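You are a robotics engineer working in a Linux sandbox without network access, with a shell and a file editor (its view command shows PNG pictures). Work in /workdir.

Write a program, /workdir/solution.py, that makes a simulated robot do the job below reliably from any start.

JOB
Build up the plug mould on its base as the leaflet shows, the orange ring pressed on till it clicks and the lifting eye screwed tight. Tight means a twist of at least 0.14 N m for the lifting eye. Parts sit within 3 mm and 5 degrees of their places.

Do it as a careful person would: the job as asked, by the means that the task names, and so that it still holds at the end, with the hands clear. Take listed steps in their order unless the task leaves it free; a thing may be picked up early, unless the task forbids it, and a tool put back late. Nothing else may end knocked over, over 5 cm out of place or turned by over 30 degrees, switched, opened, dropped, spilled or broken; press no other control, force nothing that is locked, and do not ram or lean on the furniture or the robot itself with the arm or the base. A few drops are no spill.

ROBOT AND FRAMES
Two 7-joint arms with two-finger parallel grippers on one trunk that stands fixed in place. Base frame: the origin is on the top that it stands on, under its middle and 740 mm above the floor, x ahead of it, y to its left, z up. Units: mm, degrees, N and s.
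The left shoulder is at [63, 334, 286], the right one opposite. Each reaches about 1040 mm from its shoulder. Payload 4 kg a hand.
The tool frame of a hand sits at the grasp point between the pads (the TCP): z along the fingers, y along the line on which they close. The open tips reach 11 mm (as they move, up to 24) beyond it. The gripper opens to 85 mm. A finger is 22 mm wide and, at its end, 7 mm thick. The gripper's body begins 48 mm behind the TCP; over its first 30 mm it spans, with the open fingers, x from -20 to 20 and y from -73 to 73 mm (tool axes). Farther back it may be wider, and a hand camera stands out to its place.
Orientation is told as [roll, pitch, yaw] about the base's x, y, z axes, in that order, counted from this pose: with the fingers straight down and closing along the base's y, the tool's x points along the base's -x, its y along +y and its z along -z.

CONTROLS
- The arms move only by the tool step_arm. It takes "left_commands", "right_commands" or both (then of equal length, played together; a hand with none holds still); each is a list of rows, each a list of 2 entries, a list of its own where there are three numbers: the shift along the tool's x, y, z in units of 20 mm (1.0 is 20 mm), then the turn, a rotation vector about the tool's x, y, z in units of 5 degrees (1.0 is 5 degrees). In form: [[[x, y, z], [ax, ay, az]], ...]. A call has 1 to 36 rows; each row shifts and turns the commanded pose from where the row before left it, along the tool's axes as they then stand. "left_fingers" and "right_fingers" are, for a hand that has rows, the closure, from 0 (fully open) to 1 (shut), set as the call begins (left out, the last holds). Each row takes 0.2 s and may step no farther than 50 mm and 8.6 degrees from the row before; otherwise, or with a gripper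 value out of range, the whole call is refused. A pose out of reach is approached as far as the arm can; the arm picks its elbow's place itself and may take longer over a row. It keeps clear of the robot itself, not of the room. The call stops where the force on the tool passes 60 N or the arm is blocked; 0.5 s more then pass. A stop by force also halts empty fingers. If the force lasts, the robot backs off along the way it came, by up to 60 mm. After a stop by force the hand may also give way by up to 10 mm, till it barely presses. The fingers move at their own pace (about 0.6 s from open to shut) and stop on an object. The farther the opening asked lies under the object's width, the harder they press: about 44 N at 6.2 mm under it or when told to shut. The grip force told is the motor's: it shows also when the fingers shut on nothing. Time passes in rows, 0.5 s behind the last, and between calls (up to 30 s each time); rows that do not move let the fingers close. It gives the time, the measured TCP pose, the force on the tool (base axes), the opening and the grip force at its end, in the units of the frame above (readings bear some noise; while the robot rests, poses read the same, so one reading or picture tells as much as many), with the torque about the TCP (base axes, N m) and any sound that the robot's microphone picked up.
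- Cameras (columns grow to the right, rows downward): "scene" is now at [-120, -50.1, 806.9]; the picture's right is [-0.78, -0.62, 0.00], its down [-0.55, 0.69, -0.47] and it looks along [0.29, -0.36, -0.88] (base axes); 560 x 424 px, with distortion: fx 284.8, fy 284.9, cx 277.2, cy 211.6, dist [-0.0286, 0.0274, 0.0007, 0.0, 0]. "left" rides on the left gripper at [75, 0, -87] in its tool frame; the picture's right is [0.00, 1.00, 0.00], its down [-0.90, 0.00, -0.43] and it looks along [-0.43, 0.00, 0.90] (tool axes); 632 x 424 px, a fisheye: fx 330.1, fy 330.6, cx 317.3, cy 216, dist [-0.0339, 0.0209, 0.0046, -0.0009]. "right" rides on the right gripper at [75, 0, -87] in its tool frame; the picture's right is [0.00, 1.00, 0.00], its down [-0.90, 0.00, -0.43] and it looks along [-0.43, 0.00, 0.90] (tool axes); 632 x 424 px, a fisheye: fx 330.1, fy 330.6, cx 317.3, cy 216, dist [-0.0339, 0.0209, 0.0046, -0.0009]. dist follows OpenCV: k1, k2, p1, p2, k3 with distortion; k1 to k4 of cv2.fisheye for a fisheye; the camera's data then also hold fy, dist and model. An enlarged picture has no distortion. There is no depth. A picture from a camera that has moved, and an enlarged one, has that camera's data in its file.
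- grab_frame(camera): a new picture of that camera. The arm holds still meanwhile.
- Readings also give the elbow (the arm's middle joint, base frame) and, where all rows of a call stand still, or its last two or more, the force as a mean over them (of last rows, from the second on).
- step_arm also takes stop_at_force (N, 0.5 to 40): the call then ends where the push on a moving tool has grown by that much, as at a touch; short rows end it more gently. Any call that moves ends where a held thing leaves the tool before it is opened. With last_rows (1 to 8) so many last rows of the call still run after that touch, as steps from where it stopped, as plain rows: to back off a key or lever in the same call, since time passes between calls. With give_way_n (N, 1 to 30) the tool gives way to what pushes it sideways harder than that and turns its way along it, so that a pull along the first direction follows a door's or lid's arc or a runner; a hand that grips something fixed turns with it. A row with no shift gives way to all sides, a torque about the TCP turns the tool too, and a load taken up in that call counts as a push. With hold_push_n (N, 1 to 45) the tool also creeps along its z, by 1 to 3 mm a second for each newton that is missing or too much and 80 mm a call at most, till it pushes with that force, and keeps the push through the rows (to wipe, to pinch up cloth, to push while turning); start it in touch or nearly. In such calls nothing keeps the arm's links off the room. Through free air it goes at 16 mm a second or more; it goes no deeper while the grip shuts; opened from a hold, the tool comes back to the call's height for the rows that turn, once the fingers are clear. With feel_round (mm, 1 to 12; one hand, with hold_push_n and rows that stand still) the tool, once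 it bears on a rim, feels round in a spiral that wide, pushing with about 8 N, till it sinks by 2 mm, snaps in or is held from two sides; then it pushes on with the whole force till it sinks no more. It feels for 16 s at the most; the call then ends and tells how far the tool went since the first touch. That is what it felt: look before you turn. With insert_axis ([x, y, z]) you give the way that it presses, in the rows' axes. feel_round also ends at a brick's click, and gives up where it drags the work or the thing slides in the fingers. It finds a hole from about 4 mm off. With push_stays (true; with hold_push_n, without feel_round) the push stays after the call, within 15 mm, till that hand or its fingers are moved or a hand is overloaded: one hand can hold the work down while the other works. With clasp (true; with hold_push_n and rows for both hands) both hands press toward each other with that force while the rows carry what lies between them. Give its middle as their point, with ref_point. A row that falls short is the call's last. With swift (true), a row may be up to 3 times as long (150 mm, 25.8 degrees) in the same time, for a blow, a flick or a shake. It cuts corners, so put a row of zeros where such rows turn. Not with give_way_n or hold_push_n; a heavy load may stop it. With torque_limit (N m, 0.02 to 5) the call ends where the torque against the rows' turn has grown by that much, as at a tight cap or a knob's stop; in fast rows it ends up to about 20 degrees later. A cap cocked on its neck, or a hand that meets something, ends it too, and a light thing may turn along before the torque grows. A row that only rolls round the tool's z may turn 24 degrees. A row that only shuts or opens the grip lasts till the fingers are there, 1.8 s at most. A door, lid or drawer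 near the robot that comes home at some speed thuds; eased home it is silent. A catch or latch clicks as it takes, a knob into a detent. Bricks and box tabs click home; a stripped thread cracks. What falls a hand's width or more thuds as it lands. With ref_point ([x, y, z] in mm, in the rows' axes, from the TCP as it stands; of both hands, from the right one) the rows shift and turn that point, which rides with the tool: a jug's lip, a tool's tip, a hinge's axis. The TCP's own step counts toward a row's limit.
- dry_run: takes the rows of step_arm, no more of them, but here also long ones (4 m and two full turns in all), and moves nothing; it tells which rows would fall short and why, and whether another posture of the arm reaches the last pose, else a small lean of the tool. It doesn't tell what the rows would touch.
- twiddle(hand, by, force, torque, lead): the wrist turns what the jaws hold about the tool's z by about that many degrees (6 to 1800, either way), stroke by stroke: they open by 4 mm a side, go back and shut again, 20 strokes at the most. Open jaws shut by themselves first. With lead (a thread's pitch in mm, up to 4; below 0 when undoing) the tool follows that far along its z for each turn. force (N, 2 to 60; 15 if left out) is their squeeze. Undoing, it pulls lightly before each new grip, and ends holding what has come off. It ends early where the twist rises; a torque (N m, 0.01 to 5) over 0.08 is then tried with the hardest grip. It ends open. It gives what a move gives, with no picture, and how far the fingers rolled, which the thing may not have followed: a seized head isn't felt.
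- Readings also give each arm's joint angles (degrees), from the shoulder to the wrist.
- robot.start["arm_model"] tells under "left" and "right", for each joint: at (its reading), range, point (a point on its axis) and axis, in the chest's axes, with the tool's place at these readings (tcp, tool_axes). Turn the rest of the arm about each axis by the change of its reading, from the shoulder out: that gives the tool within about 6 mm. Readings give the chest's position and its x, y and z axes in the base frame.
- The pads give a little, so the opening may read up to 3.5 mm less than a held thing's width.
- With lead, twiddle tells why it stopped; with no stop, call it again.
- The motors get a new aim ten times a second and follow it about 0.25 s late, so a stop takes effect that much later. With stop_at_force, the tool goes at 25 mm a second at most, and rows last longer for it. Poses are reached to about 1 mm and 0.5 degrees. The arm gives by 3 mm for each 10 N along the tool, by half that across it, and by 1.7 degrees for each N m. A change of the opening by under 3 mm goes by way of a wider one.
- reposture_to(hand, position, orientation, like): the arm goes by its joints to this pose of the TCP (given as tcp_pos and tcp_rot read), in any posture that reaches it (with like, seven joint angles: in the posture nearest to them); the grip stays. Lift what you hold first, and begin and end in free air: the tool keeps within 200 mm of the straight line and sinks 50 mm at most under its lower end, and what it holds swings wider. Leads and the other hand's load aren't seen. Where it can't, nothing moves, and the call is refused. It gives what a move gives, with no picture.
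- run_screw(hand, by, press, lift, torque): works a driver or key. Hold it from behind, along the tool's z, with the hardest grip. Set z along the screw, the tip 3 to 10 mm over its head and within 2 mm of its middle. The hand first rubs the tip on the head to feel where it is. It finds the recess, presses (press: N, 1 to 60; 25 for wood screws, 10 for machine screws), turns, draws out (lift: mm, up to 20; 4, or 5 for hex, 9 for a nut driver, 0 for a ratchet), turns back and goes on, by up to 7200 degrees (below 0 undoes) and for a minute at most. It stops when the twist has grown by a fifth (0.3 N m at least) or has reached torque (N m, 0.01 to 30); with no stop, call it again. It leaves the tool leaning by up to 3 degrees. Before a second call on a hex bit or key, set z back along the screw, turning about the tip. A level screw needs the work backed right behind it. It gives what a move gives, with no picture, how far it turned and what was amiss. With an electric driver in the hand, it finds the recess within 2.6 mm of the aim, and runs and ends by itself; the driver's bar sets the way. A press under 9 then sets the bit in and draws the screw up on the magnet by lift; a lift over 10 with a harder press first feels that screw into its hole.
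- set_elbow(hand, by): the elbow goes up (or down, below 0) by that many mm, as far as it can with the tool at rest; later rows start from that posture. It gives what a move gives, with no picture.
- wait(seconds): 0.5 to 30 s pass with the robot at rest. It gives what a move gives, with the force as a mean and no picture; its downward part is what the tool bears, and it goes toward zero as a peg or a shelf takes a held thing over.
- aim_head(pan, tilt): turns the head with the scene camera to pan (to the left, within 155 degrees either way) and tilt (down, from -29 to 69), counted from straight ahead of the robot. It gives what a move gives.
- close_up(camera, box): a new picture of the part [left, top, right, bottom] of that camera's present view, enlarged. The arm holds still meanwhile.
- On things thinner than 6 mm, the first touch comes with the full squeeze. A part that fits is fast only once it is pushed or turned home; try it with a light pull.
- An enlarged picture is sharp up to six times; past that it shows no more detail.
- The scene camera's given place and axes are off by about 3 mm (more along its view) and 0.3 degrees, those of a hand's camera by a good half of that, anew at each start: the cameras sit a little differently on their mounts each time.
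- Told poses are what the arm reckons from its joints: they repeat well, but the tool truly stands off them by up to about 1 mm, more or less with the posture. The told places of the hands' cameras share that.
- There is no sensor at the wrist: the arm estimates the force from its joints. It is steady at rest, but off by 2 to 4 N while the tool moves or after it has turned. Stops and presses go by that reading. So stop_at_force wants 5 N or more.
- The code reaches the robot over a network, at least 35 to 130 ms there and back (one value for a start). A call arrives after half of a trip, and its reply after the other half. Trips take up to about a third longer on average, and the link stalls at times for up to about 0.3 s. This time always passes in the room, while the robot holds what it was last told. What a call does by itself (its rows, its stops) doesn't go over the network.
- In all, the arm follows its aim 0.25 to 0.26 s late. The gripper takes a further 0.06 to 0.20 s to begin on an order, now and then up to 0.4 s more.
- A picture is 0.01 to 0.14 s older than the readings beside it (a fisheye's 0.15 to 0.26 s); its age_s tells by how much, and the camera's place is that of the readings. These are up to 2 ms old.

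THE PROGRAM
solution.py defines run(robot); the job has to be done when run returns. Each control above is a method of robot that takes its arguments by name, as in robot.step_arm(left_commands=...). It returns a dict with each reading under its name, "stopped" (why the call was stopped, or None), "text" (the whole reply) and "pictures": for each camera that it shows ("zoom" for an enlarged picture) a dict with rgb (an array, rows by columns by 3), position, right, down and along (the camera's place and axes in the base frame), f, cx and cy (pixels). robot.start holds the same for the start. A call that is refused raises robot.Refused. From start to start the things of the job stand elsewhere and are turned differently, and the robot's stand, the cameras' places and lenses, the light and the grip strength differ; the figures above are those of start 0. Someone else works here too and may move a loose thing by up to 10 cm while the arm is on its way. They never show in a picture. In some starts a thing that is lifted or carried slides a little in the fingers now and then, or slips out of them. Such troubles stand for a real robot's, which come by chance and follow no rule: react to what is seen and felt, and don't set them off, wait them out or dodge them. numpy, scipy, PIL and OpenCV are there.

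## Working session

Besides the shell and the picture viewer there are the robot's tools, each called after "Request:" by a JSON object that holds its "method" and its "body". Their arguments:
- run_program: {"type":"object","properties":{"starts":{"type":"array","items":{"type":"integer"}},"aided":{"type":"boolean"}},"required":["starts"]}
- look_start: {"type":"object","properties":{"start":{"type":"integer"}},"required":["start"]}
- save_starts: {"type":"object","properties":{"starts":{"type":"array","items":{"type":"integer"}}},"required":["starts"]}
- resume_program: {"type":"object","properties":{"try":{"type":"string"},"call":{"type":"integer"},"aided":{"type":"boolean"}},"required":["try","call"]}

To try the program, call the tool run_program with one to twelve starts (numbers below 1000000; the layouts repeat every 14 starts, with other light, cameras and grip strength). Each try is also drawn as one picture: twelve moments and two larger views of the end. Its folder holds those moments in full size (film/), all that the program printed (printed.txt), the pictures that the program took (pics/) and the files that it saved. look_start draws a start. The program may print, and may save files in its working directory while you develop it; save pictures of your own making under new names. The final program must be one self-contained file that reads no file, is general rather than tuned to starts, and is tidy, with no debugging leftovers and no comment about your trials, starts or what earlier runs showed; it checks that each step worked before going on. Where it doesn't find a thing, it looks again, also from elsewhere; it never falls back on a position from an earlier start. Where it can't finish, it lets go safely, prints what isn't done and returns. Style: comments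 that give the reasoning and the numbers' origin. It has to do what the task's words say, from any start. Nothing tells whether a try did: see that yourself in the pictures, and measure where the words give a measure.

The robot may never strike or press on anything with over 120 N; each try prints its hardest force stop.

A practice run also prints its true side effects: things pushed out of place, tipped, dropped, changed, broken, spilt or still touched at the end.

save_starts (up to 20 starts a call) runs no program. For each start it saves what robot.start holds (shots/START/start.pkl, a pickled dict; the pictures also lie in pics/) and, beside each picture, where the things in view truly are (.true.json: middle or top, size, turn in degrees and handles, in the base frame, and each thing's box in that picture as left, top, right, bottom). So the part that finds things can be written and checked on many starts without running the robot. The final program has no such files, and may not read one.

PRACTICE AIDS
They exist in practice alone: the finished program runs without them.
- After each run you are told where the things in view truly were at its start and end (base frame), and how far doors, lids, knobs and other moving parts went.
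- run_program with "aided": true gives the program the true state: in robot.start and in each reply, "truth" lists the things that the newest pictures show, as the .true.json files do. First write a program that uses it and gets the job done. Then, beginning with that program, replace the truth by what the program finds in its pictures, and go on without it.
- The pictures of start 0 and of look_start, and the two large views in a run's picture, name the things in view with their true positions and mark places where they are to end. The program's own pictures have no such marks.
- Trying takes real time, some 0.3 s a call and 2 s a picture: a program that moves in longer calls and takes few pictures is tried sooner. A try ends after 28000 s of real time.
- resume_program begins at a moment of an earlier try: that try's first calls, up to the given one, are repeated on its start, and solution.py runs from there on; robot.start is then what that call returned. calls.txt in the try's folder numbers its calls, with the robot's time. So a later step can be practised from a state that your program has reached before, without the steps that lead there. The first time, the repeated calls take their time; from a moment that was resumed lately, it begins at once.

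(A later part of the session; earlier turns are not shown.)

```bash
cd /workdir && cat src/50_kin.py src/55_arm.py src/60_plan.py
```

```text
# ---------------------------------------------------------------- the arms' reach

def about(axis, angles):
    """Rotation matrices about y (axis 1) or z (axis 2) for an array of angles."""
    vectors = np.zeros((np.size(angles), 3))
    vectors[:, axis] = np.ravel(angles)
    return Rotation.from_rotvec(vectors, degrees=True).as_matrix()


def three_angles(R):
    """a, b, c with R = Rz(a) Ry(b) Rz(c)."""
    return np.degrees([np.arctan2(R[:, 1, 2], R[:, 0, 2]), np.arccos(np.clip(R[:, 2, 2], -1, 1)),
                       np.arctan2(R[:, 2, 1], -R[:, 2, 0])])


def other_branch(angles, where):
    return np.where(where, [wrap(angles[0] + 180), -angles[1], wrap(angles[2] + 180)], angles)


class Linkage:
    """An arm as a ball shoulder, a hinge elbow and a ball wrist. That leaves out side
    offsets of some 20 mm, which the margins of the plans cover."""

    def __init__(self, model, chest):
        points = apply(chest, model["point"])
        self.shoulder = np.append(points[0, :2], points[1, 2])
        self.upper, self.fore = norm(points[3] - points[1]), norm(points[5] - points[3])
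        self.hand = norm(apply(chest, model["tcp"]) - points[5])
        self.sign = -np.sign(model["axis"][0][2])  # the arms are mirror images

    def solve(self, tools, swivel):
        """Joint angles, elbows and wrists for tool poses; swivel turns the elbow out of
        the upright plane through shoulder and wrist. Also the shoulder-wrist distance."""
        wrist = tools[:, :3, 3] - self.hand * tools[:, :3, 2]
        span = norm(wrist - self.shoulder)
        out = unit(wrist - self.shoulder)
        up = unit((0, 0, 1) - out * out[:, 2:])
        angle = np.radians(np.broadcast_to(swivel, len(tools)))[:, None]
        bulge = np.cos(angle) * up + np.sin(angle) * np.cross(out, up)
        run = (self.upper ** 2 - self.fore ** 2 + span ** 2) / (2 * span)
        rise = np.sqrt(np.maximum(self.upper ** 2 - run ** 2, 1))
        elbow = self.shoulder + run[:, None] * out + rise[:, None] * bulge
        upper, fore = unit(elbow - self.shoulder), unit(wrist - elbow)
        hinge = unit(np.cross(upper, fore))
        frame = np.stack([np.cross(hinge, upper), hinge, upper], 2)
        bend = np.degrees(np.arccos(np.clip((upper * fore).sum(1), -1, 1)))
        first = three_angles(frame)
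        first = other_branch(first, np.abs(first[2]) > 90)
        last = three_angles((frame @ about(1, bend)).transpose(0, 2, 1)
                            @ tools[:, :3, :3] @ about(2, 180))
        s = self.sign
        joints = np.stack([-s * first[0], first[1], s * first[2], bend,
                           s * last[0], last[1], s * last[2]], 1)
        return joints, elbow, wrist, span

    def forward(self, joints):
        """Tool poses, elbows and wrists for rows of joint angles."""
        q, s = np.atleast_2d(joints).T, self.sign
        upper = about(2, -s * q[0]) @ about(1, q[1]) @ about(2, s * q[2])
        fore = upper @ about(1, q[3])
        tools = np.tile(np.eye(4), (q.shape[1], 1, 1))
        tools[:, :3, :3] = fore @ about(2, s * q[4]) @ about(1, q[5]) @ about(2, s * q[6] - 180)
        elbow = self.shoulder + self.upper * upper[:, :, 2]
        wrist = elbow + self.fore * fore[:, :, 2]
        tools[:, :3, 3] = wrist + self.hand * tools[:, :3, 2]
        return tools, elbow, wrist


def squeeze(margin, wanted):
    """The cost of a margin: 0 from the wanted size on, 1 at nothing, endless below."""
    return np.where(margin < 0, np.inf, np.maximum(1 - margin / wanted, 0) ** 2)

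# ---------------------------------------------------------------- moving an arm

DOWN = np.diag([-1.0, 1.0, -1.0])  # the tool's axes at roll, pitch and yaw 0
STILL = [[0, 0, 0], [0, 0, 0]]
ALOFT = 215  # moves by the joints may sink 50 mm, and nothing on the bench is over 140 high

# Balls that cover the hand and the wrist, in the tool frame: centre and radius.
HAND_BALLS = np.array([(0, -30, -10, 25), (0, 30, -10, 25), (0, -45, -65, 35), (0, 45, -65, 35),
                       (0, 0, -125, 50), (80, 0, -100, 25), (56, -25, -153, 30), (56, 25, -153, 30),
                       (0, 0, -185, 45), (0, 0, -245, 45)], float)


class Trouble(Exception):
    """A step did not work out."""


class Arm:
    """One arm with its camera. Both arms share one dict of the newest readings."""

    def __init__(self, robot, hand, readings):
        self.robot, self.hand, self.readings = robot, hand, readings
        chest = pose(readings["chest position"], np.transpose(readings["chest axes"]))
        self.linkage = Linkage(readings["arm_model"][hand], chest)
        self.ranges = np.array(readings["arm_model"][hand]["range"], float)
        self.lens = readings["pictures"][hand]
        self.mount = np.zeros(6)
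        self.other = None
        self.sounds = ""
        self.rest = self.joints  # where it waits while the other arm works

    def read(self, name):
        return np.array(self.readings[f"{self.hand}_{name}"], float)

    @property
    def tool(self):
        axes = Rotation.from_euler("xyz", self.read("tcp_rot"), degrees=True).as_matrix()
        return pose(self.read("tcp_pos"), axes @ DOWN)

    @property
    def joints(self):
        return self.read("joint angles")

    @property
    def gap(self):
        return float(self.read("finger_gap"))

    def call(self, control, **arguments):
        try:
            reply = getattr(self.robot, control)(**arguments)
        except self.robot.Refused as refusal:
            raise Trouble(f"{control} was refused: {refusal}") from None
        if "t" in reply:
            self.readings.update(reply)
        self.sounds += f" {reply.get('heard', '')}"
        log_call(self, control, arguments, reply)  # DEBUG
        return reply

    # ---- what it can reach

    def posture_cost(self, tools, joints, elbow, wrist, ground, load=()):
        """How tight postures are; endless where they are out of reach or would touch."""
        shoulder, far = self.linkage.shoulder, self.other.linkage.shoulder
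        # The elbow's two stops leave 235 to 735 mm between shoulder and wrist.
        span = norm(wrist - shoulder)
        cost = squeeze(span - 246, 50) + squeeze(729 - span, 25)
        slack = np.minimum(joints - self.ranges[:, 0], self.ranges[:, 1] - joints)
        cost += squeeze(slack[:, [0, 1, 2, 4, 6]] - 12, 25).sum(1) + squeeze(slack[:, 5] - 4, 12)
        cost += squeeze(np.abs(joints[:, 5]) - 12, 20)  # a straight wrist would have to spin

        held = np.vstack([HAND_BALLS, *load])
        hand = (tools[:, :3, :3] @ held[:, :3].T + tools[:, :3, 3:]).transpose(0, 2, 1)
        limb = np.stack([wrist + share * (elbow - wrist) for share in (0, 0.33, 0.67, 1)], 1)
        balls, radii = np.hstack([hand, limb]), np.append(held[:, 3], [48] * 4)
        tool, (its_elbow,), (its_wrist,) = self.other.linkage.forward(self.other.rest)
        trunk = [(np.array([0.0, 0, 0]), np.array([0.0, 0, 70]), 52),
                 (np.array([-55.0, 0, 100]), np.array([-55.0, 0, 900]), 25)]
        posts = [(top - (0, 0, 95), top, 55) for top in (shoulder, far)]
        limbs = [(far, its_elbow, 52), (its_elbow, its_wrist, 48), (its_wrist, tool[0, :3, 3], 80)]
        gaps = [(segment_distance(balls, a, b) - radii - r).min(1) for a, b, r in trunk + posts + limbs]
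        gaps.append((segment_distance(hand, shoulder, elbow[:, None]) - held[:, 3] - 50).min(1))
        cost += squeeze(np.min(gaps, 0) - 18, 35)
        clear = ground.over(ground.limbs, np.hstack([hand[:, 8:10], limb])).min(1)
        return cost + squeeze(clear - 55, 30)

    def strain(self, tools, ground, load=()):
        """Cost and joint angles of tool poses, for each of some places of the elbow."""
        swivels = np.repeat((0, -15, 15, -30, 30), len(tools))
        tools = np.tile(tools, (5, 1, 1))
        joints, elbow, wrist, _ = self.linkage.solve(tools, swivels)
        cost = self.posture_cost(tools, joints, elbow, wrist, ground, load) + np.abs(swivels) / 40
        return cost.reshape(5, -1), joints.reshape(5, -1, 7)

    def aloft(self, tool):
        """A pose high over this one; nearer to the shoulder, if the arm is stretched."""
        tool = raised(tool, max(0, ALOFT - tool[2, 3]))
        out = apply(tool, (0, 0, -self.linkage.hand)) - self.linkage.shoulder
        spare = np.sqrt(max(715 ** 2 - out[2] ** 2, 1)) - norm(out[:2])
        return shifted(tool, min(spare, 0) * unit(out * (1, 1, 0)))

    # ---- moving

    def rows(self, poses, stride, turning):
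        """Rows of step_arm from where the tool is through the poses."""
        rows, last = [], self.tool
        for goal in poses:
            distance, angle = apart(last, goal)
            count, start = int(max(distance / stride, angle / turning)) + 1, last
            for share in np.arange(1, count + 1) / count:
                step = inverse(last) @ between(start, goal, share)
                rows.append([(step[:3, 3] / 20).tolist(), (turn_of(step) / 5).tolist()])
                last = last @ step
        return rows

    def play(self, rows, gap=None, **options):
        """Plays rows; tells why they were stopped, if they were."""
        if gap is not None:
            options[f"{self.hand}_fingers"] = float(np.clip(1 - gap / OPEN, 0, 1))
        for first in range(0, len(rows), 36):
            reply = self.call("step_arm", **{f"{self.hand}_commands": rows[first:first + 36]}, **options)
            if "left the tool" in (reply["stopped"] or ""):
                raise Trouble("the part has slipped out of the fingers")
            if reply["stopped"]:
                return reply["stopped"]
        return None

    def move(self, *poses, stride=30, turning=7, gap=None):
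        """Through free air. A last still row lets the arm settle."""
        stopped = self.play(self.rows(poses, stride, turning) + [STILL], gap)
        # Rows add to the commanded pose, which a push may have left off the measured one.
        if not stopped and 1.5 < apart(self.tool, poses[-1])[0] < 15:
            stopped = self.play(self.rows(poses[-1:], stride, turning) + [STILL])
        distance, angle = apart(self.tool, poses[-1])
        if stopped or distance > 5 or angle > 3:
            raise Trouble(f"the {self.hand} arm did not get there: {stopped or 'out of reach'}")

    def feel(self, *poses, force, stride=4):
        """Slowly, till a touch; tells whether there was one."""
        return self.play(self.rows(poses, stride, 3), stop_at_force=force)

    def grip(self, gap):
        if abs(gap - self.gap) > 1:
            self.play([STILL] * 2, gap)

    def reaches(self, *poses):
        """Whether the robot itself finds this way within reach."""
        rows = self.rows(poses, 1e4, 60)
        return "short" not in self.call("dry_run", **{f"{self.hand}_commands": rows})["text"]

    def swing(self, tool, joints):
        """By the joints, high over the bench, into the posture that was planned."""
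        angles = Rotation.from_matrix(tool[:3, :3] @ DOWN).as_euler("xyz", degrees=True)
        stopped = self.call("reposture_to", hand=self.hand, position=tool[:3, 3].tolist(),
                            orientation=angles.tolist(), like=np.asarray(joints).tolist())["stopped"]
        if stopped:
            raise Trouble(f"the {self.hand} arm was stopped: {stopped}")

    def rise(self):
        if self.tool[2, 3] < ALOFT - 5:
            top = self.aloft(self.tool)
            straight = raised(self.tool, min(40, top[2, 3] - self.tool[2, 3]))
            self.move(straight, top, stride=40)

    # ---- looking

    def view(self, picture, tool=None, load=()):
        """The place of the camera comes from the readings: that told with a picture is less exact."""
        tool = self.tool if tool is None else tool
        view = View(picture, tool @ CAMERA, self.mount)
        view.hiders = [(finger_shape(self.gap), tool), (body_shape(self.gap), tool),
                       *((shape, tool @ hold) for shape, hold in load)]
        return view

    def look(self, points=None):
        """A picture, enlarged round the points if there are any."""
        if points is None:
            return self.view(self.call("grab_frame", camera=self.hand)["pictures"][self.hand])
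        whole = self.view(self.lens)
        uv = np.clip(whole.project(points), 0, whole.size)
        # Past six times, an enlarged picture shows no more.
        half = np.clip(np.ptp(uv, axis=0).max() / 2, whole.size[0] / 11, whole.size / 2)
        middle = np.clip((uv.min(0) + uv.max(0)) / 2, half, whole.size - half)
        box = [int(v) for v in (*(middle - half), *(middle + half))]
        return self.view(self.call("close_up", camera=self.hand, box=box)["pictures"]["zoom"])

    def calibrate(self):
        """Finds how the camera sits on its mount, from how it shows the open fingers."""
        marks = jaw_marks()
        picture = self.call("close_up", camera=self.hand, box=[
            int(v) for v in np.tile(self.lens["rgb"].shape[1::-1], 2) * (0.24, 0.45, 0.76, 1)])
        view = View(picture["pictures"]["zoom"], CAMERA)
        # The spreads are those of the same 29 cameras.
        T, score = seek(view, marks, np.eye(4), (3, 3, 6, 0, 0, 0), (1,) * 6,
                        (1, 1, 2.2, 0.2, 0.2, 0.2), CAMERA)
        if score > 0.6:
            error = inverse(T @ CAMERA) @ CAMERA
            self.mount[:] = *error[:3, 3], *turn_of(error)
        note("calibrate", self.hand, self.mount, score)  # DEBUG
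        return score > 0.6

# ---------------------------------------------------------------- planning

TILTS = (0, 8, 16, 23, 30, 37, 44)  # leans of the gripper about its closing line
APPROACH, RELEASE = 12, 8           # how much wider than the part the fingers open
SWEEP = 40                          # the same, to turn back past the eye's 33 mm ring


def grasps(kind):
    """Tool poses in a part's frame, with the width there and a cost. The pads stay flat on
    the part's sides, so the gripper can lean only about its closing line. With a lean
    above 0 the camera is on the upper side, where it is out of the way and sees more."""
    for (yaw, width, feet), sense in itertools.product(kind.grips, (0, 180)[:1 + (kind.period == 360)]):
        for tilt, (rank, foot) in itertools.product(
                sorted({s * t for t in TILTS for s in BOTH}), enumerate(feet)):
            side, axes = (1 if tilt >= 0 else -1), turn((0, tilt, 0)) @ DOWN
            # The pad's lowest corner is set so that the middle of the contact is on the axis.
            corner = np.array([side * 11 * (1 - abs(tilt) / 55), 0, foot])
            grasp = flat(0, 0, 0, yaw + sense) @ pose(corner - axes @ (-11 * side, 0, tip(width)), axes)
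            yield grasp, width, (tilt / 35) ** 2 * (1 if tilt >= 0 else 2.5) + 0.35 * rank


def spins(period):
    """The turns about a part's axis that leave it as it is."""
    return np.array([flat(0, 0, 0, a) for a in range(0, 360, period or 15)])


def hand_cost(ground, tools, width, gap):
    """How tight it is for the hand with the fingers anywhere between width and gap."""
    fingers, body = ground.room(tools, gap)
    return squeeze(fingers - (tip(width) - tip(gap)) - 0.7, 1) + squeeze(body - 4, 12)


def column_cost(arm, ground, tools, load=()):
    """Cost of going straight down to tool poses, with the best place of the elbow."""
    costs = [arm.strain(tools + pose((0, 0, height)) - np.eye(4), ground, load)[0] for height in (0, 60)]
    return np.maximum(*costs).min(0)


def hold_costs(arms, options, places, extra, ground, near=None):
    """The cost for each arm, grasp and place of the part, with the fingers opened by extra.
    near is the ground for the hand, where the part itself belongs to it."""
    tools = np.array([places @ grasp for grasp, _, _ in options])
    costs = np.array([[hand_cost(near or ground, row, width, width + extra)
                       for row, (_, width, _) in zip(tools, options)]] * len(arms))
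    for arm, cost in zip(arms, costs):
        free = np.isfinite(cost)
        if free.any():
            cost[free] += column_cost(arm, ground, tools[free])
    return costs


# A part is taken at part.T @ spin @ grasp and goes to place, in the frame of host. Without
# a host, the place is on the bench.
Plan = collections.namedtuple("Plan", "cost part arm width grasp spin host place")


def load_balls(shape, hold):
    """Balls over a held part, in the tool frame: the robot does not know of it."""
    corners = shape.corners(np.eye(4))
    low, high = corners.min(0), corners.max(0)
    radius = norm(high[1:] - low[1:]) / 2
    ends = [(x, 0, (low[2] + high[2]) / 2) for x in (0.7 * low[0], 0.7 * high[0])]
    return [np.append(centre, radius) for centre in apply(hold, ends)]


def carry_path(arm, start, end, shape, hold, ground):
    """Tool poses that carry a part 25 mm over all else, turning it only about the upright
    where it can. It tries both ways round and some bows away from the shoulder."""
    change = end[:3, :3] @ start[:3, :3].T
    swing = np.degrees(np.arctan2(change[1, 0] - change[0, 1], change[0, 0] + change[1, 1]))
    outward = unit(((start[:3, 3] + end[:3, 3]) / 2 - arm.linkage.shoulder) * (1, 1, 0))
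    points = np.vstack([envelope(shape, hold), *(p[::3] for p in hand_points(round(arm.gap)))])
    shares, best = np.linspace(0, 1, 25), (np.inf, None)
    for angle, bow in itertools.product((swing, swing - 360 * np.sign(swing)), (0, 50, 100, 160, -50)):
        unturned = pose(end[:3, 3], turn((0, 0, -angle)) @ end[:3, :3])
        path = np.array([between(start, unturned, share) for share in shares])
        path[:, :3, :3] = about(2, angle * shares) @ path[:, :3, :3]
        path[:, :3, 3] += np.outer(bow * np.sin(np.pi * shares), outward)
        lift = np.maximum(25 - ground.above(ground.limbs, path, points), 0)
        path[:, 2, 3] += [lift[max(i - 2, 0):i + 3].max() for i in range(len(path))]
        cost, joints = arm.strain(path, ground, load_balls(shape, hold))
        cost[np.abs(np.diff(joints, axis=1)).max((1, 2)) > 50] = np.inf  # a joint would flip
        cost = cost.max(1).min() + abs(bow) / 200 + abs(angle) / 360
        if cost < best[0]:
            best = cost, path
    return best[1]


def vantages(arms, ground, spot, distance):
    """Poses high over the bench from which a hand's camera looks at spot, best first."""
    cameras, costs = [], []
    for slant, bearing, roll in itertools.product((0, 10, 20, 30, 40), range(0, 360, 30), range(0, 360, 30)):
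        if slant or not bearing:
            axes = turn((0, 0, bearing)) @ turn((0, slant, 0)) @ turn((0, 0, roll)) @ DOWN
            # The fingers fill the picture's lower part, so the spot goes above its middle.
            cameras.append(pose(spot - distance * axes[:, 2], axes @ turn((-8, 0, 0))))
            costs.append((slant / 25) ** 2)
    cameras = np.array(cameras)
    tools = cameras @ inverse(CAMERA)
    costs += squeeze(tools[:, 2, 3] - ALOFT, 1) + squeeze(ground.room(tools, OPEN)[1] - 40, 30)
    for arm in arms:  # the shoulders hang over the bench and must not hide the spot
        post = arm.linkage.shoulder - np.array([(0, 0, drop) for drop in (0, 60, 120)])
        costs += squeeze(segment_distance(post[:, None], cameras[:, :3, 3], spot).min(0) - 60, 70)
    found = []
    for arm in arms:
        cost, joints = arm.strain(tools, ground)
        cost = cost + costs + np.abs(joints - arm.joints).max(2) / 300
        for elbow, n in zip(*np.unravel_index(np.argsort(cost, axis=None)[:4], cost.shape)):
            if np.isfinite(cost[elbow, n]):
                found.append((cost[elbow, n], arm, tools[n], joints[elbow, n]))
    return [entry[1:] for entry in sorted(found, key=lambda entry: entry[0])]
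```

```bash
cd /workdir && cat src/70_find.py src/75_load.py
```

```text
# ---------------------------------------------------------------- finding things

class Thing:
    """A loose thing and its pose, which is None while nobody knows where it is."""

    def __init__(self, name):
        self.name, self.kind, self.T = name, KINDS[name], None
        self.shape = self.kind.shape
        self.confirmed = False  # whether a second search found it at the same place


def around(shape, T, margin):
    """Points that frame a thing with a margin."""
    corners = shape.corners(T)
    return corners + margin * unit(corners - corners.mean(0))


def flipped(T):
    return T @ flat(0, 0, 0, 180)


def colour_fit(view, kind, shape, T):
    """1 if the picture has the thing's colour there, down to 0 if it has another."""
    if kind.hue:
        return min(view.hue_share(shape, T, kind.hue) / 0.25, 1)
    return np.clip(2 - max(view.hue_share(shape, T, hue) for hue in HUES) / 0.2, 0, 1)


def patches(view, kind):
    """Upright poses under the patches of a small thing's hue."""
    count, _, stats, middles = cv2.connectedComponentsWithStats(view.hued(kind.hue).astype(np.uint8))
    rays, eye = view.rays(middles), view.camera[:3, 3]
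    spots = eye + rays * ((eye[2] - kind.height / 2) / np.maximum(-rays[:, 2], 0.3))[:, None]
    width = np.ptp(kind.shape.corners(np.eye(4))[:, 0])
    return [flat(*spots[n, :2]) for n in range(1, count)
            if 0.3 < np.sqrt(stats[n, cv2.CC_STAT_AREA]) / view.scale(spots[n]) / width < 1.5]


def sightings(view, kind, shape, hiders):
    """Where a picture may show a thing that stands on the bench, the likeliest first."""
    seeds = scan(view, shape, np.eye(4), kind.period, 5)
    if kind.hue and not kind.period:
        seeds += patches(view, kind)
    found = []
    for T in seeds:
        if view.contains(view.project(shape.corners(T))).mean() < 0.9:
            continue
        T, score = fit(view, shape, T, (10, 10, 1.5, 0.2, 0.2, 10 if kind.period else 0.01),
                       hiders=hiders, widths=(2.5, 1.5, 1, 0.7))
        found.append((score * colour_fit(view, kind, shape, T), T))
    return sorted(found, key=lambda f: -f[0])


def measure(view, kind, shape, T, hiders=(), reach=4.0):
    """The exact pose of a resting thing near T, and how well the picture bears it out."""
    turning = 4 if kind.period else 0
    T, score = seek(view, shape, T, (reach, reach, 0, 0, 0, turning), (1.3, 1.3, 1, 1, 1, 2),
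                    (reach, reach, 1.2, 0.25, 0.25, turning + 0.01), hiders=hiders)
    return T, score * colour_fit(view, kind, shape, T)


def levelled(T, like):
    """T at the height and the tilt of another pose: things rest on the bench."""
    change = T[:3, :3] @ like[:3, :3].T
    yaw = np.degrees(np.arctan2(change[1, 0], change[0, 0]))
    return pose((*T[:2, 3], like[2, 3]), turn((0, 0, yaw)) @ like[:3, :3])


class Bench:
    """What is known of the bench, and the ways to look at it."""

    def __init__(self, robot):
        readings = dict(robot.start)
        self.arms = [Arm(robot, hand, readings) for hand in ("left", "right")]
        self.arms[0].other, self.arms[1].other = self.arms[::-1]
        self.calibrated = set()
        self.done = 0
        self.mould = Thing("base")  # the base with all that has been built on it
        self.mould.shape = Shape().join(self.mould.shape, np.zeros(3))
        self.holder = Thing("holder")
        self.parts = [Thing(name) for name, _ in LEAFLET]  # those that are still loose
        self.racked = {}  # part: its place in the holder
        for name, place in RACK:
            part = next(p for p in self.parts if p.name == name and p not in self.racked)
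            self.racked[part] = pose(place)

    def solids(self, *without):
        return [(thing.shape, thing.T) for thing in (self.mould, self.holder, *self.parts)
                if thing.T is not None and thing not in without]

    def ground(self, *without):
        room = [] if self.mould.T is None else [(surroundings(), self.mould.T)]
        foot = Shape().post(0, 0, 0, 30, 55)  # of the robot's trunk
        return Ground([(foot, np.eye(4)), *room, *self.solids(*without)])

    # ---- getting about

    def choose_rest(self, arm, bearings):
        """The arm is to wait high up, turned out by the first of the bearings that is free."""
        ground, outward = self.ground(), np.sign(arm.linkage.shoulder[1])
        for bearing in bearings:
            tool = flat(*arm.linkage.shoulder[:2], 0, outward * bearing) @ flat(430, 0, 330, 180)
            joints, elbow, wrist, _ = arm.linkage.solve(tool[None] @ pose(rot=DOWN), 0)
            if ground.over(ground.limbs, np.array([tool[:3, 3], wrist[0], elbow[0]])).min() > 150:
                arm.rest = joints[0]
                return

    def park(self, arm):
        if np.abs(arm.joints - arm.rest).max() > 15:
            arm.rise()
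            arm.swing(arm.linkage.forward(arm.rest)[0][0], arm.rest)

    def travel(self, arm, tool, joints):
        """Brings the empty hand to a pose aloft, with the other arm out of the way."""
        self.park(arm.other)
        arm.rise()
        log_swing(self, arm, joints)  # DEBUG
        arm.swing(tool, joints)
        arm.grip(OPEN)
        if arm.hand not in self.calibrated and arm.calibrate():
            self.calibrated.add(arm.hand)

    def visit(self, spot, distance, arms=None):
        """Aims a hand's camera at a spot and tells which arm that is, if one can."""
        for arm, tool, joints in vantages(arms or self.arms, self.ground(), np.array(spot), distance)[:4]:
            try:
                self.travel(arm, tool, joints)
                return arm
            except Trouble as trouble:
                print(f"Looking from elsewhere: {trouble}")
        return None

    # ---- looking for things

    def outline_of(self, thing):
        """The holder is known best by the parts that stand in it."""
        if thing is not self.holder:
            return thing.shape
        shape = Shape().join(thing.shape, np.zeros(3))
        for part, place in self.racked.items():
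            shape.join(part.shape, place[:3, 3])
        return shape

    def settle_on(self, thing, T):
        thing.T = T
        if thing is self.holder:
            for part, place in self.racked.items():
                part.T = T @ place

    def spot(self, arm, view, thing):
        """Looks for a thing in a wide picture and checks what it finds in an enlarged one."""
        shape, kind = self.outline_of(thing), thing.kind
        others = self.solids(thing, *(self.racked if thing is self.holder else ()))
        taken = Ground(others)
        seen = [(score, T) for score, T in sightings(view, kind, shape, others)
                if score > 0.3 and taken.over(taken.fingers, T[:3, 3]) > -5]
        for first, T in seen[:3]:
            close = arm.look(around(shape, T, 15))
            fits = [measure(close, kind, shape, guess, others)
                    for guess in ([T, flipped(T)] if kind.period == 360 else [T])]
            if thing is self.holder:  # its outline is nearly the same both ways round
                fits = [(T, score * (1 + sum(close.hue_share(part.shape, T @ place, part.kind.hue)
                                             for part, place in self.racked.items() if part.kind.hue)))
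                        for T, score in fits]
            T, score = max(fits, key=lambda f: f[1])
            note("spot", thing.name, T, first, [f[1] for f in fits])  # DEBUG
            show("spot " + thing.name, close, [(shape, T)])  # DEBUG
            if score > 0.5:
                self.settle_on(thing, levelled(T, np.eye(4)))
                return True
        return False

    def missing(self):
        things = [self.mould, self.holder, *(p for p in self.parts if p not in self.racked)]
        return sorted((t for t in things if t.T is None),
                      key=lambda t: -np.ptp(t.shape.corners(np.eye(4))[:, 0]))

    def search(self, spots, distance, wanted=None, arms=None):
        """Looks at spot after spot till the wanted things, or all, have been found."""
        for spot in spots:
            lacking = [thing for thing in self.missing() if wanted is None or thing in wanted]
            if not lacking:
                break
            arm = self.visit(spot, distance, arms)
            if arm:
                view = arm.look()
                show("search", view, [])  # DEBUG
                for thing in lacking:
                    self.spot(arm, view, thing)

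    def survey(self):
        """Finds the base near where the head is looking, and all else round the base."""
        head = self.arms[0].readings["pictures"]["scene"]
        eye, along = np.array(head["position"]), np.array(head["along"])
        gaze = eye - along * eye[2] / along[2]
        near, far = sorted(self.arms, key=lambda arm: norm(arm.linkage.shoulder - gaze))
        self.choose_rest(far, [0])
        middle = (gaze + near.tool[:3, 3]) * (0.5, 0.5, 0)
        self.search(middle + [(0, 0, 0), (150, 0, 0), (80, 180, 0), (80, -180, 0), (280, 0, 0)],
                    420, [self.mould], [near])
        if self.mould.T is None:
            raise Trouble("the base was not found")
        self.choose_rest(near, [60, 45, 30, 15, 0])
        self.search(self.overview(), 380)

    def overview(self):
        """Spots from which the bench between the yellow tapes can be seen."""
        return apply(self.mould.T, [(200, -20, 0), (-190, 20, 0), (0, -60, 0), (-190, 140, 0),
                                    (270, 80, 0), (250, -130, 0), (-220, -120, 0)])


# ---------------------------------------------------------------- a part in the fingers

def doubted(change, usual, doubt):
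    """The part of a measured change that is put down to an error of the size doubt. Changes
    are of the usual size as a rule, but one that is far beyond both is believed."""
    spread = usual ** 2 + max(change ** 2 - 4 * (usual ** 2 + doubt ** 2), 0)
    return change * doubt ** 2 / (spread + doubt ** 2)


def hover(tool, width, top):
    """The tool raised so that the fingertips are 22 mm over a height."""
    lowest = apply(tool, hand_points(round(width))[0])[:, 2].min()
    return raised(tool, max(top + 22 - lowest, 0))


class Load:
    """A part that an arm holds. hold is its pose in the tool frame."""

    def __init__(self, arm, part, width, hold):
        self.arm, self.part, self.width, self.hold = arm, part, width, hold

    @property
    def T(self):
        return self.arm.tool @ self.hold

    @property
    def lost(self):
        return self.arm.gap < self.width - 4.5  # the pads give by up to 3.5 mm

    def tool_for(self, T):
        return T @ inverse(self.hold)

    def seen(self, hiders=()):
        """The part's pose as the camera shows it. Between flat pads it can only slide along
        them and swing about the closing line."""
        if self.lost:
            raise Trouble(f"the {self.part.name} has slipped out of the fingers")
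        pads, shape = self.arm.tool @ pose((0, 0, tip(self.width) - 6)), self.part.shape
        for slide, swing, step in ((4, 9, 1), (14, 24, 1.6)):
            view = self.arm.look(around(shape, self.T, 4 + slide))
            T, score = seek(view, shape, self.T, (slide, 0, slide, 0, swing, 0),
                            (step, 1, step, 1, 1.5 * step, 1),
                            (slide / 2, 0.25, slide / 2, 0.25, swing / 2, 0.25), pads, hiders, 5)
            show("held " + self.part.name, view, [(shape, T)])  # DEBUG
            note("held", self.part.name, (inverse(self.arm.tool) @ T - self.hold)[:3, 3], turn_of(inverse(self.arm.tool) @ T @ inverse(self.hold))[1], score, self.arm.gap)  # DEBUG
            if score > 0.6:
                break
        return T, score, view.camera[:3, 3]

    def measure(self):
        """Finds how the part sits in the fingers now."""
        T, score, eye = self.seen()
        if score < 0.4:
            raise Trouble(f"the {self.part.name} sits askew in the fingers")
        # One picture tells the distance and the tilt of a small part only by its size, so
        # these count only as far as they stand out from the doubt about that size.
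        tool, kind = self.arm.tool, self.part.kind
        middle = (0, 0, kind.height / 2)
        sight = apply(T, middle) - eye
        depth = (apply(T, middle) - apply(self.T, middle)) @ unit(sight)
        tilt = turn_of(inverse(tool) @ T @ inverse(self.hold))[1]
        size = np.ptp(kind.shape.corners(np.eye(4)), axis=0)
        T = moved(T, (0, 0, 0, 0, -doubted(tilt, 1.0, np.degrees(2 * kind.rough / size.max())), 0),
                  pose(apply(T, middle), tool[:3, :3]))
        T = shifted(T, -unit(sight) * doubted(depth, 0.7, norm(sight) * kind.rough / size[:2].max()))
        self.hold = inverse(tool) @ T

    def carry(self, end, ground):
        """To a tool pose: on a low path with the part upright, or else high and by the joints."""
        arm = self.arm
        path = carry_path(arm, arm.tool, end, self.part.shape, self.hold, ground)
        if path is not None and arm.reaches(*path[::2], end):
            arm.move(raised(arm.tool, max(path[0, 2, 3] - arm.tool[2, 3], 0)), *path[1:], end)
            return
        note("carry by joints", path is None)  # DEBUG
        arm.rise()
        aloft = arm.aloft(end)
        cost, joints = arm.strain(np.array([aloft, end]), ground)
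        arm.swing(aloft, joints[cost.sum(1).argmin(), 0])
        arm.move(raised(end, 30), end)

    def outlook(self, host, place, ground):
        """A pose near the part's place from which the camera sees the host past the part."""
        arm, shape = self.arm, self.part.shape
        over = raised(self.tool_for(host.T @ place), self.part.kind.entry + 20)
        points = np.vstack([envelope(shape, self.hold), *hand_points(round(self.width))])
        best = (-np.inf, over)
        for along, across in itertools.product((0, -35, 35), (0, -35, 35, -70, 70)):
            aside = along * unit(over[:3, 0] * (1, 1, 0)) + across * over[:3, 1]
            way = np.array([shifted(over, share * aside) for share in np.linspace(0, 1, 6)])
            tool = raised(way[-1], max(0, 20 - ground.above(ground.body, way[1:], points).min()))
            _, edges, _, _, weights = arm.view(arm.lens, tool, [(shape, self.hold)]).edges(host.shape, host.T)
            upper = edges[:, 2] > place[2, 3] - 15  # the edges that belong to the part's seat
            merit = (3 * np.log(min(weights[upper].sum(), 260) + 1) - norm(aside) / 70
                     - arm.strain(tool[None], ground, load_balls(shape, self.hold))[0].min())
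            if merit > best[0]:
                best = merit, tool
        return best[1]

    def lower(self, goal, beyond=1.5):
        """Lowers the part toward goal till it touches; tells how far it stays above that. A
        push of some 20 N makes parts slide in the fingers, and the reading is off by up to 4."""
        arm, tool, left = self.arm, self.tool_for(goal), np.inf
        for _ in range(6):
            touched = arm.feel(raised(tool, -beyond), force=11, stride=2)
            before, left = left, arm.tool[2, 3] - tool[2, 3]
            note("down", bool(touched), arm.tool[:3, 3] - tool[:3, 3], turn_of(arm.tool @ inverse(tool)), arm.read("contact_force"))  # DEBUG
            if not touched or left < 1.5 or left > before - 1.5:
                break
            # After a stop the hand has given way to the side, so it goes on from there.
            tool = shifted(tool, (arm.tool[:3, 3] - tool[:3, 3]) * (1, 1, 0))
        return left

    def feel_round(self):
        """Lets the robot search for the guide on whose rim the part has come down."""
        self.arm.play([STILL] * 3, feel_round=4, hold_push_n=9, insert_axis=(-self.arm.tool[2, :3]).tolist())

    def release(self):
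        """Opens and rises straight up, past the part."""
        arm, top = self.arm, self.part.shape.corners(self.T)[:, 2].max()
        arm.grip(self.width + RELEASE)
        arm.move(hover(arm.tool, self.width, top), stride=12)
        arm.grip(OPEN)
```

```bash
cd /workdir && cat src/80_job.py src/90_debug.py; cat build.py
```

```text
# ---------------------------------------------------------------- the job

PITCH = 1.25   # of the eye's M8 thread
THREAD = 7.5   # how far over its place the eye stands when its thread takes
TIGHT = 0.14   # N m, as the task asks


class Job(Bench):
    """Takes the parts one by one and puts them on the mould."""

    def __init__(self, robot):
        super().__init__(robot)
        self.load = None
        self.shunned = []  # plans that have not worked out

    # ---- choosing a way

    def stations(self, part):
        """Free places where a part can wait for another grasp, the nearest first: the host,
        and the part's poses there for twelve turns about its axis."""
        turns = spins(30)
        if part.kind.stands:
            ground, points = self.ground(part), envelope(part.shape, np.eye(4), 12)
            spots = np.array([self.mould.T @ flat(x, y) @ turns
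                              for x in range(-300, 331, 45) for y in range(-135, 200, 45)])
            inland = (apply(inverse(self.mould.T), (spots[..., :3, :3] @ points.T + spots[..., :3, 3:])
                            .swapaxes(2, 3))[..., 1].min(2) > FRONT + 20)
            free = inland & np.array([ground.above(ground.body, row, points * (1, 1, 0)) > -1 for row in spots])
            middle = (part.T[:2, 3] + self.mould.T[:2, 3]) / 2
            order = np.argsort(norm(spots[:, 0, :2, 3] - middle))
            return None, [spots[n][free[n]] for n in order if free[n].any()]
        height = dict(RACK)[part.name][2]
        taken = [place[:2, 3] for other, place in self.racked.items() if other is not part]
        return self.holder, [flat(x, y, height) @ turns for x, y in SOCKETS
                             if all(norm(spot - (x, y)) > 1 for spot in taken)]

    def plan(self, part, seat):
        """The best way to bring a part to its seat, or else to a station on the way."""
        kind, ground = part.kind, self.ground(part)
        options, own = list(grasps(kind)), spins(kind.period)
        take = hold_costs(self.arms, options, part.T @ own, APPROACH, ground, self.ground())
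        for old in self.shunned:
            if old.part is part:
                take[self.arms.index(old.arm), [apart(old.grasp, o[0])[1] < 10 for o in options]] += 1.5
        if kind.threaded:  # it goes in at any turn, and needs room for half a turn clockwise
            places = pose(seat) @ spins(0)
            put = hold_costs(self.arms, options, self.mould.T @ places, SWEEP, ground)
            put = np.max([np.roll(put, n, 2) for n in range(len(places) // 2 + 1)], 0)
        else:
            places = pose(seat) @ own
            put = hold_costs(self.arms, options, self.mould.T @ places, RELEASE, ground)
        grasping = np.array([cost for _, _, cost in options])
        first, last = take.min(2) + grasping, put.min(2) + grasping

        def best(costs, host, places, extra=0):
            a, g, p = np.unravel_index((first[..., None] + costs).argmin(), costs.shape)
            return Plan(first[a, g] + costs[a, g, p] + extra, part, self.arms[a], options[g][1],
                        options[g][0], own[take[a, g].argmin()], host, places[p])

        plan = best(put, self.mould, places)
        useful = np.isfinite(first).any(0) | np.isfinite(last).any(0)
        if plan.cost > 3.5 and np.isfinite(first).any() and np.isfinite(last).any():
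            host, spots = self.stations(part)
            for count, places in enumerate(spots):
                via = np.full((*first.shape, len(places)), np.inf)
                via[:, useful] = hold_costs(self.arms, list(itertools.compress(options, useful)),
                                            host.T @ places if host else places, APPROACH, ground)
                onward = (via + last[..., None]).min((0, 1))
                onward = np.array([min(cost for cost, other in zip(onward, places)
                                       if kind.alike(place, other)) for place in places])
                plan = min(plan, best(via + onward, host, places, 1.0), key=lambda p: p.cost)
                if plan.cost < 2 + count / 6:
                    break
        return plan

    # ---- taking and putting

    def pick(self, plan):
        """Takes a part; tells whether it was where it was thought to be."""
        arm, part = plan.arm, plan.part
        take = part.T @ plan.spin @ plan.grasp
        high = hover(take, plan.width, part.shape.corners(part.T)[:, 2].max())
        aloft = arm.aloft(high)
        cost, joints = arm.strain(np.array([aloft, high, take]), self.ground(part))
        self.travel(arm, aloft, joints[cost.sum(1).argmin(), 0])
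        if not arm.reaches(high, take):
            raise Trouble(f"the {part.name} is out of reach that way")
        arm.move(high)

        view = arm.look(around(part.shape, part.T, 14))
        T, score = measure(view, part.kind, part.shape, part.T, self.solids(part), 5)
        note("seen", part.name, T, "moved", T[:3, 3] - part.T[:3, 3], score)  # DEBUG
        show("seen " + part.name, view, [(part.shape, T)])  # DEBUG
        # A plate that has been pushed along its length still matches by half.
        if score < (0.35 if part.confirmed else 0.65):
            self.find_again(part)
            return False
        part.T = levelled(T, part.T)
        take = raised(part.T, np.clip(T[2, 3] - part.T[2, 3], -1.5, 1.5)) @ plan.spin @ plan.grasp
        arm.move(raised(take, high[2, 3] - take[2, 3] - 12), gap=plan.width + APPROACH)
        if arm.feel(take, force=12):
            raise Trouble(f"the fingers touched something beside the {part.name}")
        arm.grip(0)
        note("grip", arm.gap, arm.read("contact_force"), apart(arm.tool, take))  # DEBUG
        if not plan.width - 4.5 < arm.gap < plan.width + 1.5:
            raise Trouble(f"the fingers did not close on the {part.name}")
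        # The pads centre the part between them; along them it stays as it lay.
        slip = (inverse(arm.tool) @ take)[:3, 3] * (1, 0, 1)
        self.load = Load(arm, part, plan.width, pose(slip) @ inverse(plan.grasp))
        self.racked.pop(part, None)
        part.confirmed = False
        arm.move(raised(arm.tool, 25), stride=8)
        return True

    def sight(self, arm, host, place, part, T):
        """The pose of the host as this arm's camera and readings have it near a place, seen
        past a part at T; and the picture."""
        seat, hiders = place[:3, 3], [(part.shape, T)]
        _, points, _, _, _ = arm.view(arm.lens).edges(host.shape, host.T, hiders)
        frame = apply(host.T, points[norm(points - seat) < 100])
        view = arm.look(frame if self.load else np.vstack([frame, around(part.shape, T, 10)]))
        found, score = seek(view, host.shape, host.T, (4, 4, 2, 0, 0, 0), (1.3, 1.3, 2, 1, 1, 1),
                            (2, 2, 1, 0.25, 0.25, 0.5), host.T @ pose(seat), hiders)
        note(host.name, apply(found, seat) - apply(host.T, seat), turn_of(inverse(host.T) @ found), score)  # DEBUG
        show(host.name, view, [(host.shape, found)])  # DEBUG
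        return found if score > 0.35 else host.T, view

    def insert(self, host, place):
        """Brings the load home onto a place; tells its pose there."""
        load, arm, kind = self.load, self.load.arm, self.load.part.kind
        ground = self.ground(load.part)
        outlook = load.outlook(host, place, ground)
        load.carry(outlook, ground)
        for attempt in range(3):
            load.measure()
            goal = self.sight(arm, host, place, load.part, load.T)[0] @ place
            over = raised(load.tool_for(goal), (kind.entry if host is self.mould else 14) + 4)
            arm.move(raised(over, max(arm.tool[2, 3] - over[2, 3], 0)), over, stride=20)
            # A part that has slid deep into the fingers falls the last bit along its guides.
            short = THREAD if kind.threaded and host is self.mould else np.clip(
                -ground.room(load.tool_for(goal)[None], load.width)[0][0], 0, kind.entry / 2)
            left = load.lower(raised(goal, short), 5 if kind.threaded else 1.5)
            if left > 2 and attempt:
                load.feel_round()
                left = load.lower(raised(goal, short))
            T, score, eye = load.seen([(host.shape, goal @ inverse(place))])
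            middle = (0, 0, kind.height / 2)
            slid = norm(np.cross(apply(T, middle) - apply(load.T, middle), unit(apply(T, middle) - eye)))
            note("home", left, short, slid)  # DEBUG
            if left < 2 and slid < 2:
                return goal
            arm.move(raised(arm.tool, outlook[2, 3] - arm.tool[2, 3]), outlook, stride=8)
        raise Trouble(f"the {load.part.name} does not go home")

    def set_down(self, host, place):
        """Leaves the load at a station."""
        load, part = self.load, self.load.part
        if host:
            self.insert(host, place)
            self.racked[part] = place
        else:
            load.carry(raised(load.tool_for(place), 25), self.ground(part))
            load.measure()
            load.arm.move(raised(load.tool_for(place), 8))
            load.lower(place)
        part.T, self.load = host.T @ place if host else place, None
        load.release()

    def check(self, arm, part, place):
        """Looks whether a part is on its place. If it is stuck above, that becomes its pose."""
        goal = self.mould.T @ place
        mould, view = self.sight(arm, self.mould, place, part, goal)
        reach = part.kind.entry / 2
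        T, score = seek(view, part.shape, raised(mould @ place, reach), (0, 0, reach + 2, 0, 0, 0), (1,) * 6,
                        (0.3, 0.3, 30, 0.5, 0.5, 0.5), mould @ place, [(self.mould.shape, mould)])
        high = T[2, 3] - (mould @ place)[2, 3]
        note("placed", part.name, T[:3, 3] - (mould @ place)[:3, 3], tilt_of(inverse(mould) @ T), score)  # DEBUG
        show("placed " + part.name, view, [(part.shape, T)])  # DEBUG
        part.T = raised(goal, high) if score > 0.45 else None
        return score > 0.45 and high < 3

    # ---- the ring and the eye

    def click(self, goal):
        """Pushes the held ring on till it is heard to snap."""
        load = self.load
        for beyond in (4, 8):
            if "snap" not in load.arm.sounds:
                load.arm.feel(raised(load.tool_for(goal), -beyond), force=4 * beyond, stride=1)
        if "snap" not in load.arm.sounds:
            raise Trouble("the ring has not clicked")

    def stroke(self, axis, stride):
        """Turns the held eye by half a turn about axis, lets go, and tells whether it is tight.
        The wrist's torque reading drifts by 0.35 N m over such a turn, so the twist is taken
        from how the reading falls as the fingers open."""
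        arm, wide = self.load.arm, self.load.width + SWEEP
        start, turned = inverse(axis) @ arm.tool, 0

        def way(first, last):
            return [axis @ flat(0, 0, -PITCH * a / 360, -a) @ start for a in np.linspace(first, last, 13)[1:]]

        for _ in range(4):
            stopped = arm.play(arm.rows(way(turned, 180), 30, stride), torque_limit=0.45)
            turned = 90 + wrap(-yaw_of(inverse(axis) @ arm.tool @ inverse(start)) - 90)
            if stopped:  # the arm has eased off; against the seat, 4 degrees give some 0.4 N m
                arm.play(arm.rows(way(turned, turned + 4)[-1:], 30, stride) + [STILL])
                turned += 4
            twist = arm.read("torque")[2]
            note("stroke", turned, bool(stopped), arm.read("torque"), arm.read("contact_force"), arm.gap, arm.joints)  # DEBUG
            arm.grip(wide)
            twist -= arm.read("torque")[2]
            note("twist", twist)  # DEBUG
            if twist > 2 * TIGHT or turned > 170:
                return twist > 2 * TIGHT
            arm.grip(0)
        raise Trouble("the eye does not turn")

    def screw(self, goal):
        """Screws the eye in by half turns; after each it looks the same to the fingers."""
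        load, arm, part = self.load, self.load.arm, self.load.part
        grasp = inverse(load.hold)
        high = THREAD
        for _ in range(20):
            tight = self.stroke(goal, 8 if high > 2 else 5)
            self.load = None
            guess = raised(goal, high - PITCH / 2) @ flat(0, 0, 0, yaw_of(inverse(goal) @ load.T))
            view = arm.look(around(part.shape, guess, 15))
            T, score = seek(view, part.shape, guess, (2, 2, 2, 0, 0, 15), (1, 1, 1, 1, 1, 3),
                            (0.7, 0.7, 2, 0.3, 0.3, 10))
            note("eye", T[:3, 3] - goal[:3, 3], tilt_of(T), score)  # DEBUG
            show("eye", view, [(part.shape, T)])  # DEBUG
            if score < 0.5:
                raise Trouble("the eye is not in its hole")
            high = T[2, 3] - goal[2, 3]
            if tight:
                if high > 2.5:
                    raise Trouble("the eye has jammed in its thread")
                return
            back = yaw_of(inverse(goal) @ T) % 180 - 180 if wrap(yaw_of(inverse(goal) @ T), 180) > 0 else -180
            arm.move(*(raised(goal, high) @ flat(0, 0, 0, a) @ grasp for a in np.linspace(-180, 0, 13)[1:]), turning=8)
            arm.grip(0)
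            self.load = load
        raise Trouble("the eye does not get tight")

    # ---- one step of the leaflet

    def attempt(self, name, seat):
        """One go at a step; tells whether the part is on."""
        plans = [self.plan(part, seat) for part in self.parts if part.name == name and part.T is not None]
        if not plans:
            self.search(self.overview(), 340, [part for part in self.parts if part.name == name])
            return False
        plan = min(plans, key=lambda plan: plan.cost)
        log_plan(self, plan)  # DEBUG
        if not np.isfinite(plan.cost):
            raise Trouble(f"no way was found to fetch the {name}")
        self.shunned.append(plan)
        if not self.pick(plan):
            self.shunned.pop()
            return False
        part, arm, load = plan.part, plan.arm, self.load
        if plan.host is not self.mould:
            self.set_down(plan.host, plan.place)
            self.shunned.clear()
            return False
        arm.sounds = ""
        goal = self.insert(self.mould, plan.place)
        if name == "locating ring":
            self.click(goal)
        if part.kind.threaded:
            self.screw(goal)
            load.arm.move(hover(arm.tool, load.width, goal[2, 3] + part.kind.height), stride=12)
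        else:
            part.T, self.load = goal, None
            load.release()
            if not self.check(arm, part, plan.place):
                raise Trouble(f"the {name} is not on its place")
        self.parts.remove(part)
        self.mould.shape.join(part.shape, seat)
        return True

    def find_again(self, part, near=None):
        """Searches where a part was, and then all over the bench."""
        thing = self.holder if part in self.racked else part
        was, thing.T = part.T, None
        self.search([(was[:3, 3] if near is None else near) * (1, 1, 0), *self.overview()], 340, [thing])
        part.confirmed = part.T is not None and norm(part.T[:3, 3] - was[:3, 3]) < 4

    def recover(self):
        """Frees the hands after a trouble."""
        load = self.load
        if load and load.lost:
            self.load = None
            load.arm.grip(OPEN)
            if STOP_AT_DROP: raise SystemExit  # DEBUG
            self.find_again(load.part, load.T[:3, 3])
        elif load:
            arm, ground = load.arm, self.ground(load.part)
            host, spots = self.stations(load.part)
            places = np.concatenate(spots)
            costs = hold_costs([arm], [(inverse(load.hold), load.width, 0)],
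                               host.T @ places if host else places, RELEASE, ground)[0, 0]
            self.set_down(host, places[(costs + np.arange(len(places)) / 200).argmin()])
        for arm in self.arms:
            if arm.tool[2, 3] < ALOFT - 5:
                arm.grip(min(arm.gap + 4, OPEN))
                arm.rise()

    def fit_on(self, name, seat):
        for _ in range(8):
            try:
                self.recover()
                if self.attempt(name, np.array(seat, float)):
                    return
            except Trouble as trouble:
                print(f"Trying again: {trouble}")
                note("TROUBLE", trouble)  # DEBUG
        raise Trouble(f"the {name} could not be put on")


def run(robot):
    job = Job(robot)
    try:
        if job.mould.T is None:
            job.survey()
        for name, seat in LEAFLET[job.done:LAST]:
            checkpoint(job)  # DEBUG
            job.fit_on(name, seat)
            job.done += 1
        checkpoint(job)  # DEBUG
        job.recover()
    except Trouble as trouble:
        print(f"Not done: {trouble}")


# ---------------------------------------------------------------- development only
import pickle, time, os
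RESUME = None
LAST = 14
STOP_AT_DROP = False
COUNT = {"calls": 0, "pics": 0, "t0": time.time()}


def text_of(v):
    if isinstance(v, np.ndarray) and v.shape == (4, 4):
        return "<%.1f %.1f %.1f yaw %.1f tilt %.1f>" % (*v[:3, 3], yaw_of(v), tilt_of(v))
    if isinstance(v, np.ndarray) and not v.ndim:
        v = float(v)
    if isinstance(v, (np.ndarray, list, tuple)):
        return "[" + " ".join(text_of(x) for x in v) + "]"
    if isinstance(v, (float, np.floating)):
        return "%.2f" % v
    return str(v)


def note(*values):
    line = "#%d " % COUNT["calls"] + " ".join(text_of(v) for v in values)
    with open("log.txt", "a") as f:
        f.write(line + "\n")


def log_call(arm, control, arguments, reply):
    COUNT["calls"] += 1
    extra = [l for l in reply.get("text", "").split("\n")
             if not l.startswith(("left_", "right_", "left joints", "right joints", "chest", "head", "t:")) and l.strip()]
    if control in ("close_up", "grab_frame") or "every row is in reach" in reply.get("text", ""):
        extra = []
    if extra or reply.get("stopped"):
        note("  !", control, arm.hand, (" | ".join(extra) or reply.get("stopped")).replace("the force on the tool changed by as much as was asked; the commanded pose now lies on the row's line, as far along as the tool got", "TOUCH"))
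    with open("moves.txt", "a") as f:
        f.write("#%d %.0fs t=%s %s %s %s\n" % (COUNT["calls"], time.time() - COUNT["t0"], arm.readings["t"], control, arm.hand, text_of(
            [arm.read(k) for k in ("tcp_pos", "tcp_rot", "contact_force", "joint angles")] + [arm.gap])))


def log_swing(bench, arm, joints):
    ground = bench.ground()
    tools, elbow, wrist = arm.linkage.forward(np.linspace(arm.joints, joints, 15))
    room = min(min(r.min() for r in ground.room(tools, OPEN)), ground.over(ground.limbs, wrist).min() - 50)
    if room < 60:
        note("swing room", float(room))


def log_plan(job, plan):
    take, put = plan.part.T @ plan.spin @ plan.grasp, (plan.host.T if plan.host else np.eye(4)) @ plan.place @ plan.grasp
    note("PLAN", plan.part.name, "to", plan.host.name if plan.host else "bench", plan.place, plan.arm.hand, "cost", float(plan.cost), "width", plan.width,
         "tilt %.0f" % np.degrees(np.arcsin(plan.grasp[2, 0])), "z %.1f" % plan.grasp[2, 3],
         "yaw %.0f>%.0f" % (yaw_of(take @ pose(rot=DOWN)), yaw_of(put @ pose(rot=DOWN))))


def show(name, view, items):
    COUNT["pics"] += 1
    image = view.rgb.astype(np.uint8).copy()
    for shape, T in items:
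        for u, v in view.edges(shape, T)[2]:
            cv2.circle(image, (int(u * 16), int(v * 16)), 12, (255, 0, 255), -1, cv2.LINE_AA, 4)
    cv2.putText(image, "%d %s" % (COUNT["calls"], name), (5, 22), 0, 0.8, (255, 255, 0), 2)
    cv2.imwrite("v%04d_%s.jpg" % (COUNT["calls"], name.replace(" ", "_")), image[:, :, ::-1])
    with open("views.pkl", "ab") as f:
        state = dict(view.__dict__, rgb=cv2.imencode(".png", view.rgb.astype(np.uint8))[1], _slopes={}, hiders=[(s.__dict__, T) for s, T in view.hiders])
        pickle.dump((COUNT["calls"], name, state, [T for _, T in items]), f)


def checkpoint(job):
    def plain(thing):
        return thing.name, thing.T, job.racked.get(thing)
    state = dict(calls=COUNT["calls"], done=job.done, mould=job.mould.T, holder=job.holder.T, calibrated=job.calibrated,
                 parts=[plain(p) for p in job.parts], arms=[(a.mount, a.rest, a.lens) for a in job.arms],
                 readings={k: v for k, v in job.arms[0].readings.items() if k != "pictures"})
    pickle.dump(state, open("state%02d.pkl" % job.done, "wb"))
    note("CHECKPOINT", job.done, "t", job.arms[0].readings["t"], "real %.0f" % (time.time() - COUNT["t0"]))


def restore(robot, state):
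    class Start:
        start = dict(state["readings"], pictures={"left": state["arms"][0][2], "right": state["arms"][1][2]})
    job = Job(Start)
    for arm, (mount, rest, _) in zip(job.arms, state["arms"]):
        arm.robot, arm.mount, arm.rest = robot, mount, rest
    job.done, job.mould.T, job.holder.T, job.calibrated = state["done"], state["mould"], state["holder"], state["calibrated"]
    job.parts, job.racked = [], {}
    for name, T, place in state["parts"]:
        job.parts.append(Thing(name))
        job.parts[-1].T = T
        if place is not None:
            job.racked[job.parts[-1]] = place if np.ndim(place) == 2 else pose(place)
    for name, seat in LEAFLET[:job.done]:
        job.mould.shape.join(KINDS[name].shape, np.array(seat, float))
    COUNT["calls"] = state["calls"]
    job.arms[0].readings.update({k: v for k, v in robot.start.items() if k != "pictures"})
    return job


def resumed(robot):
    if RESUME:
        import base64, zlib
        return restore(robot, pickle.loads(zlib.decompress(base64.b64decode(RESUME))))
"""build.py [final | STATE.pkl] [extra.py]: writes solution.py"""
import sys,glob,pickle,base64,zlib,numpy as np
args=sys.argv[1:]; final='final' in args
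parts=[open(f).read().strip('\n') for f in sorted(glob.glob('/workdir/src/[0-9]*.py')) if not(final and '90_' in f)]
parts+=[open(a).read() for a in args if a.endswith('.py')]
s='\n\n\n'.join(parts)+'\n'
if final: s=''.join(l for l in s.splitlines(True) if '# DEBUG' not in l)
for a in args:
    if a.endswith('.pkl'):
        st=pickle.load(open(a,'rb'))
        for m,r,lens in st['arms']: lens['rgb']=np.zeros_like(lens['rgb'])
        s=s.replace('job = Job(robot)','job = resumed(robot)').replace('RESUME = None','RESUME = %r'%base64.b64encode(zlib.compress(pickle.dumps(st))).decode()); print('resume at call',st['calls'])
open('/workdir/solution.py','w').write(s); compile(s,'solution.py','exec'); print(len(s.splitlines()),'lines')
```

```bash
cd /workdir && python3 build.py
```

```text
1970 lines
```

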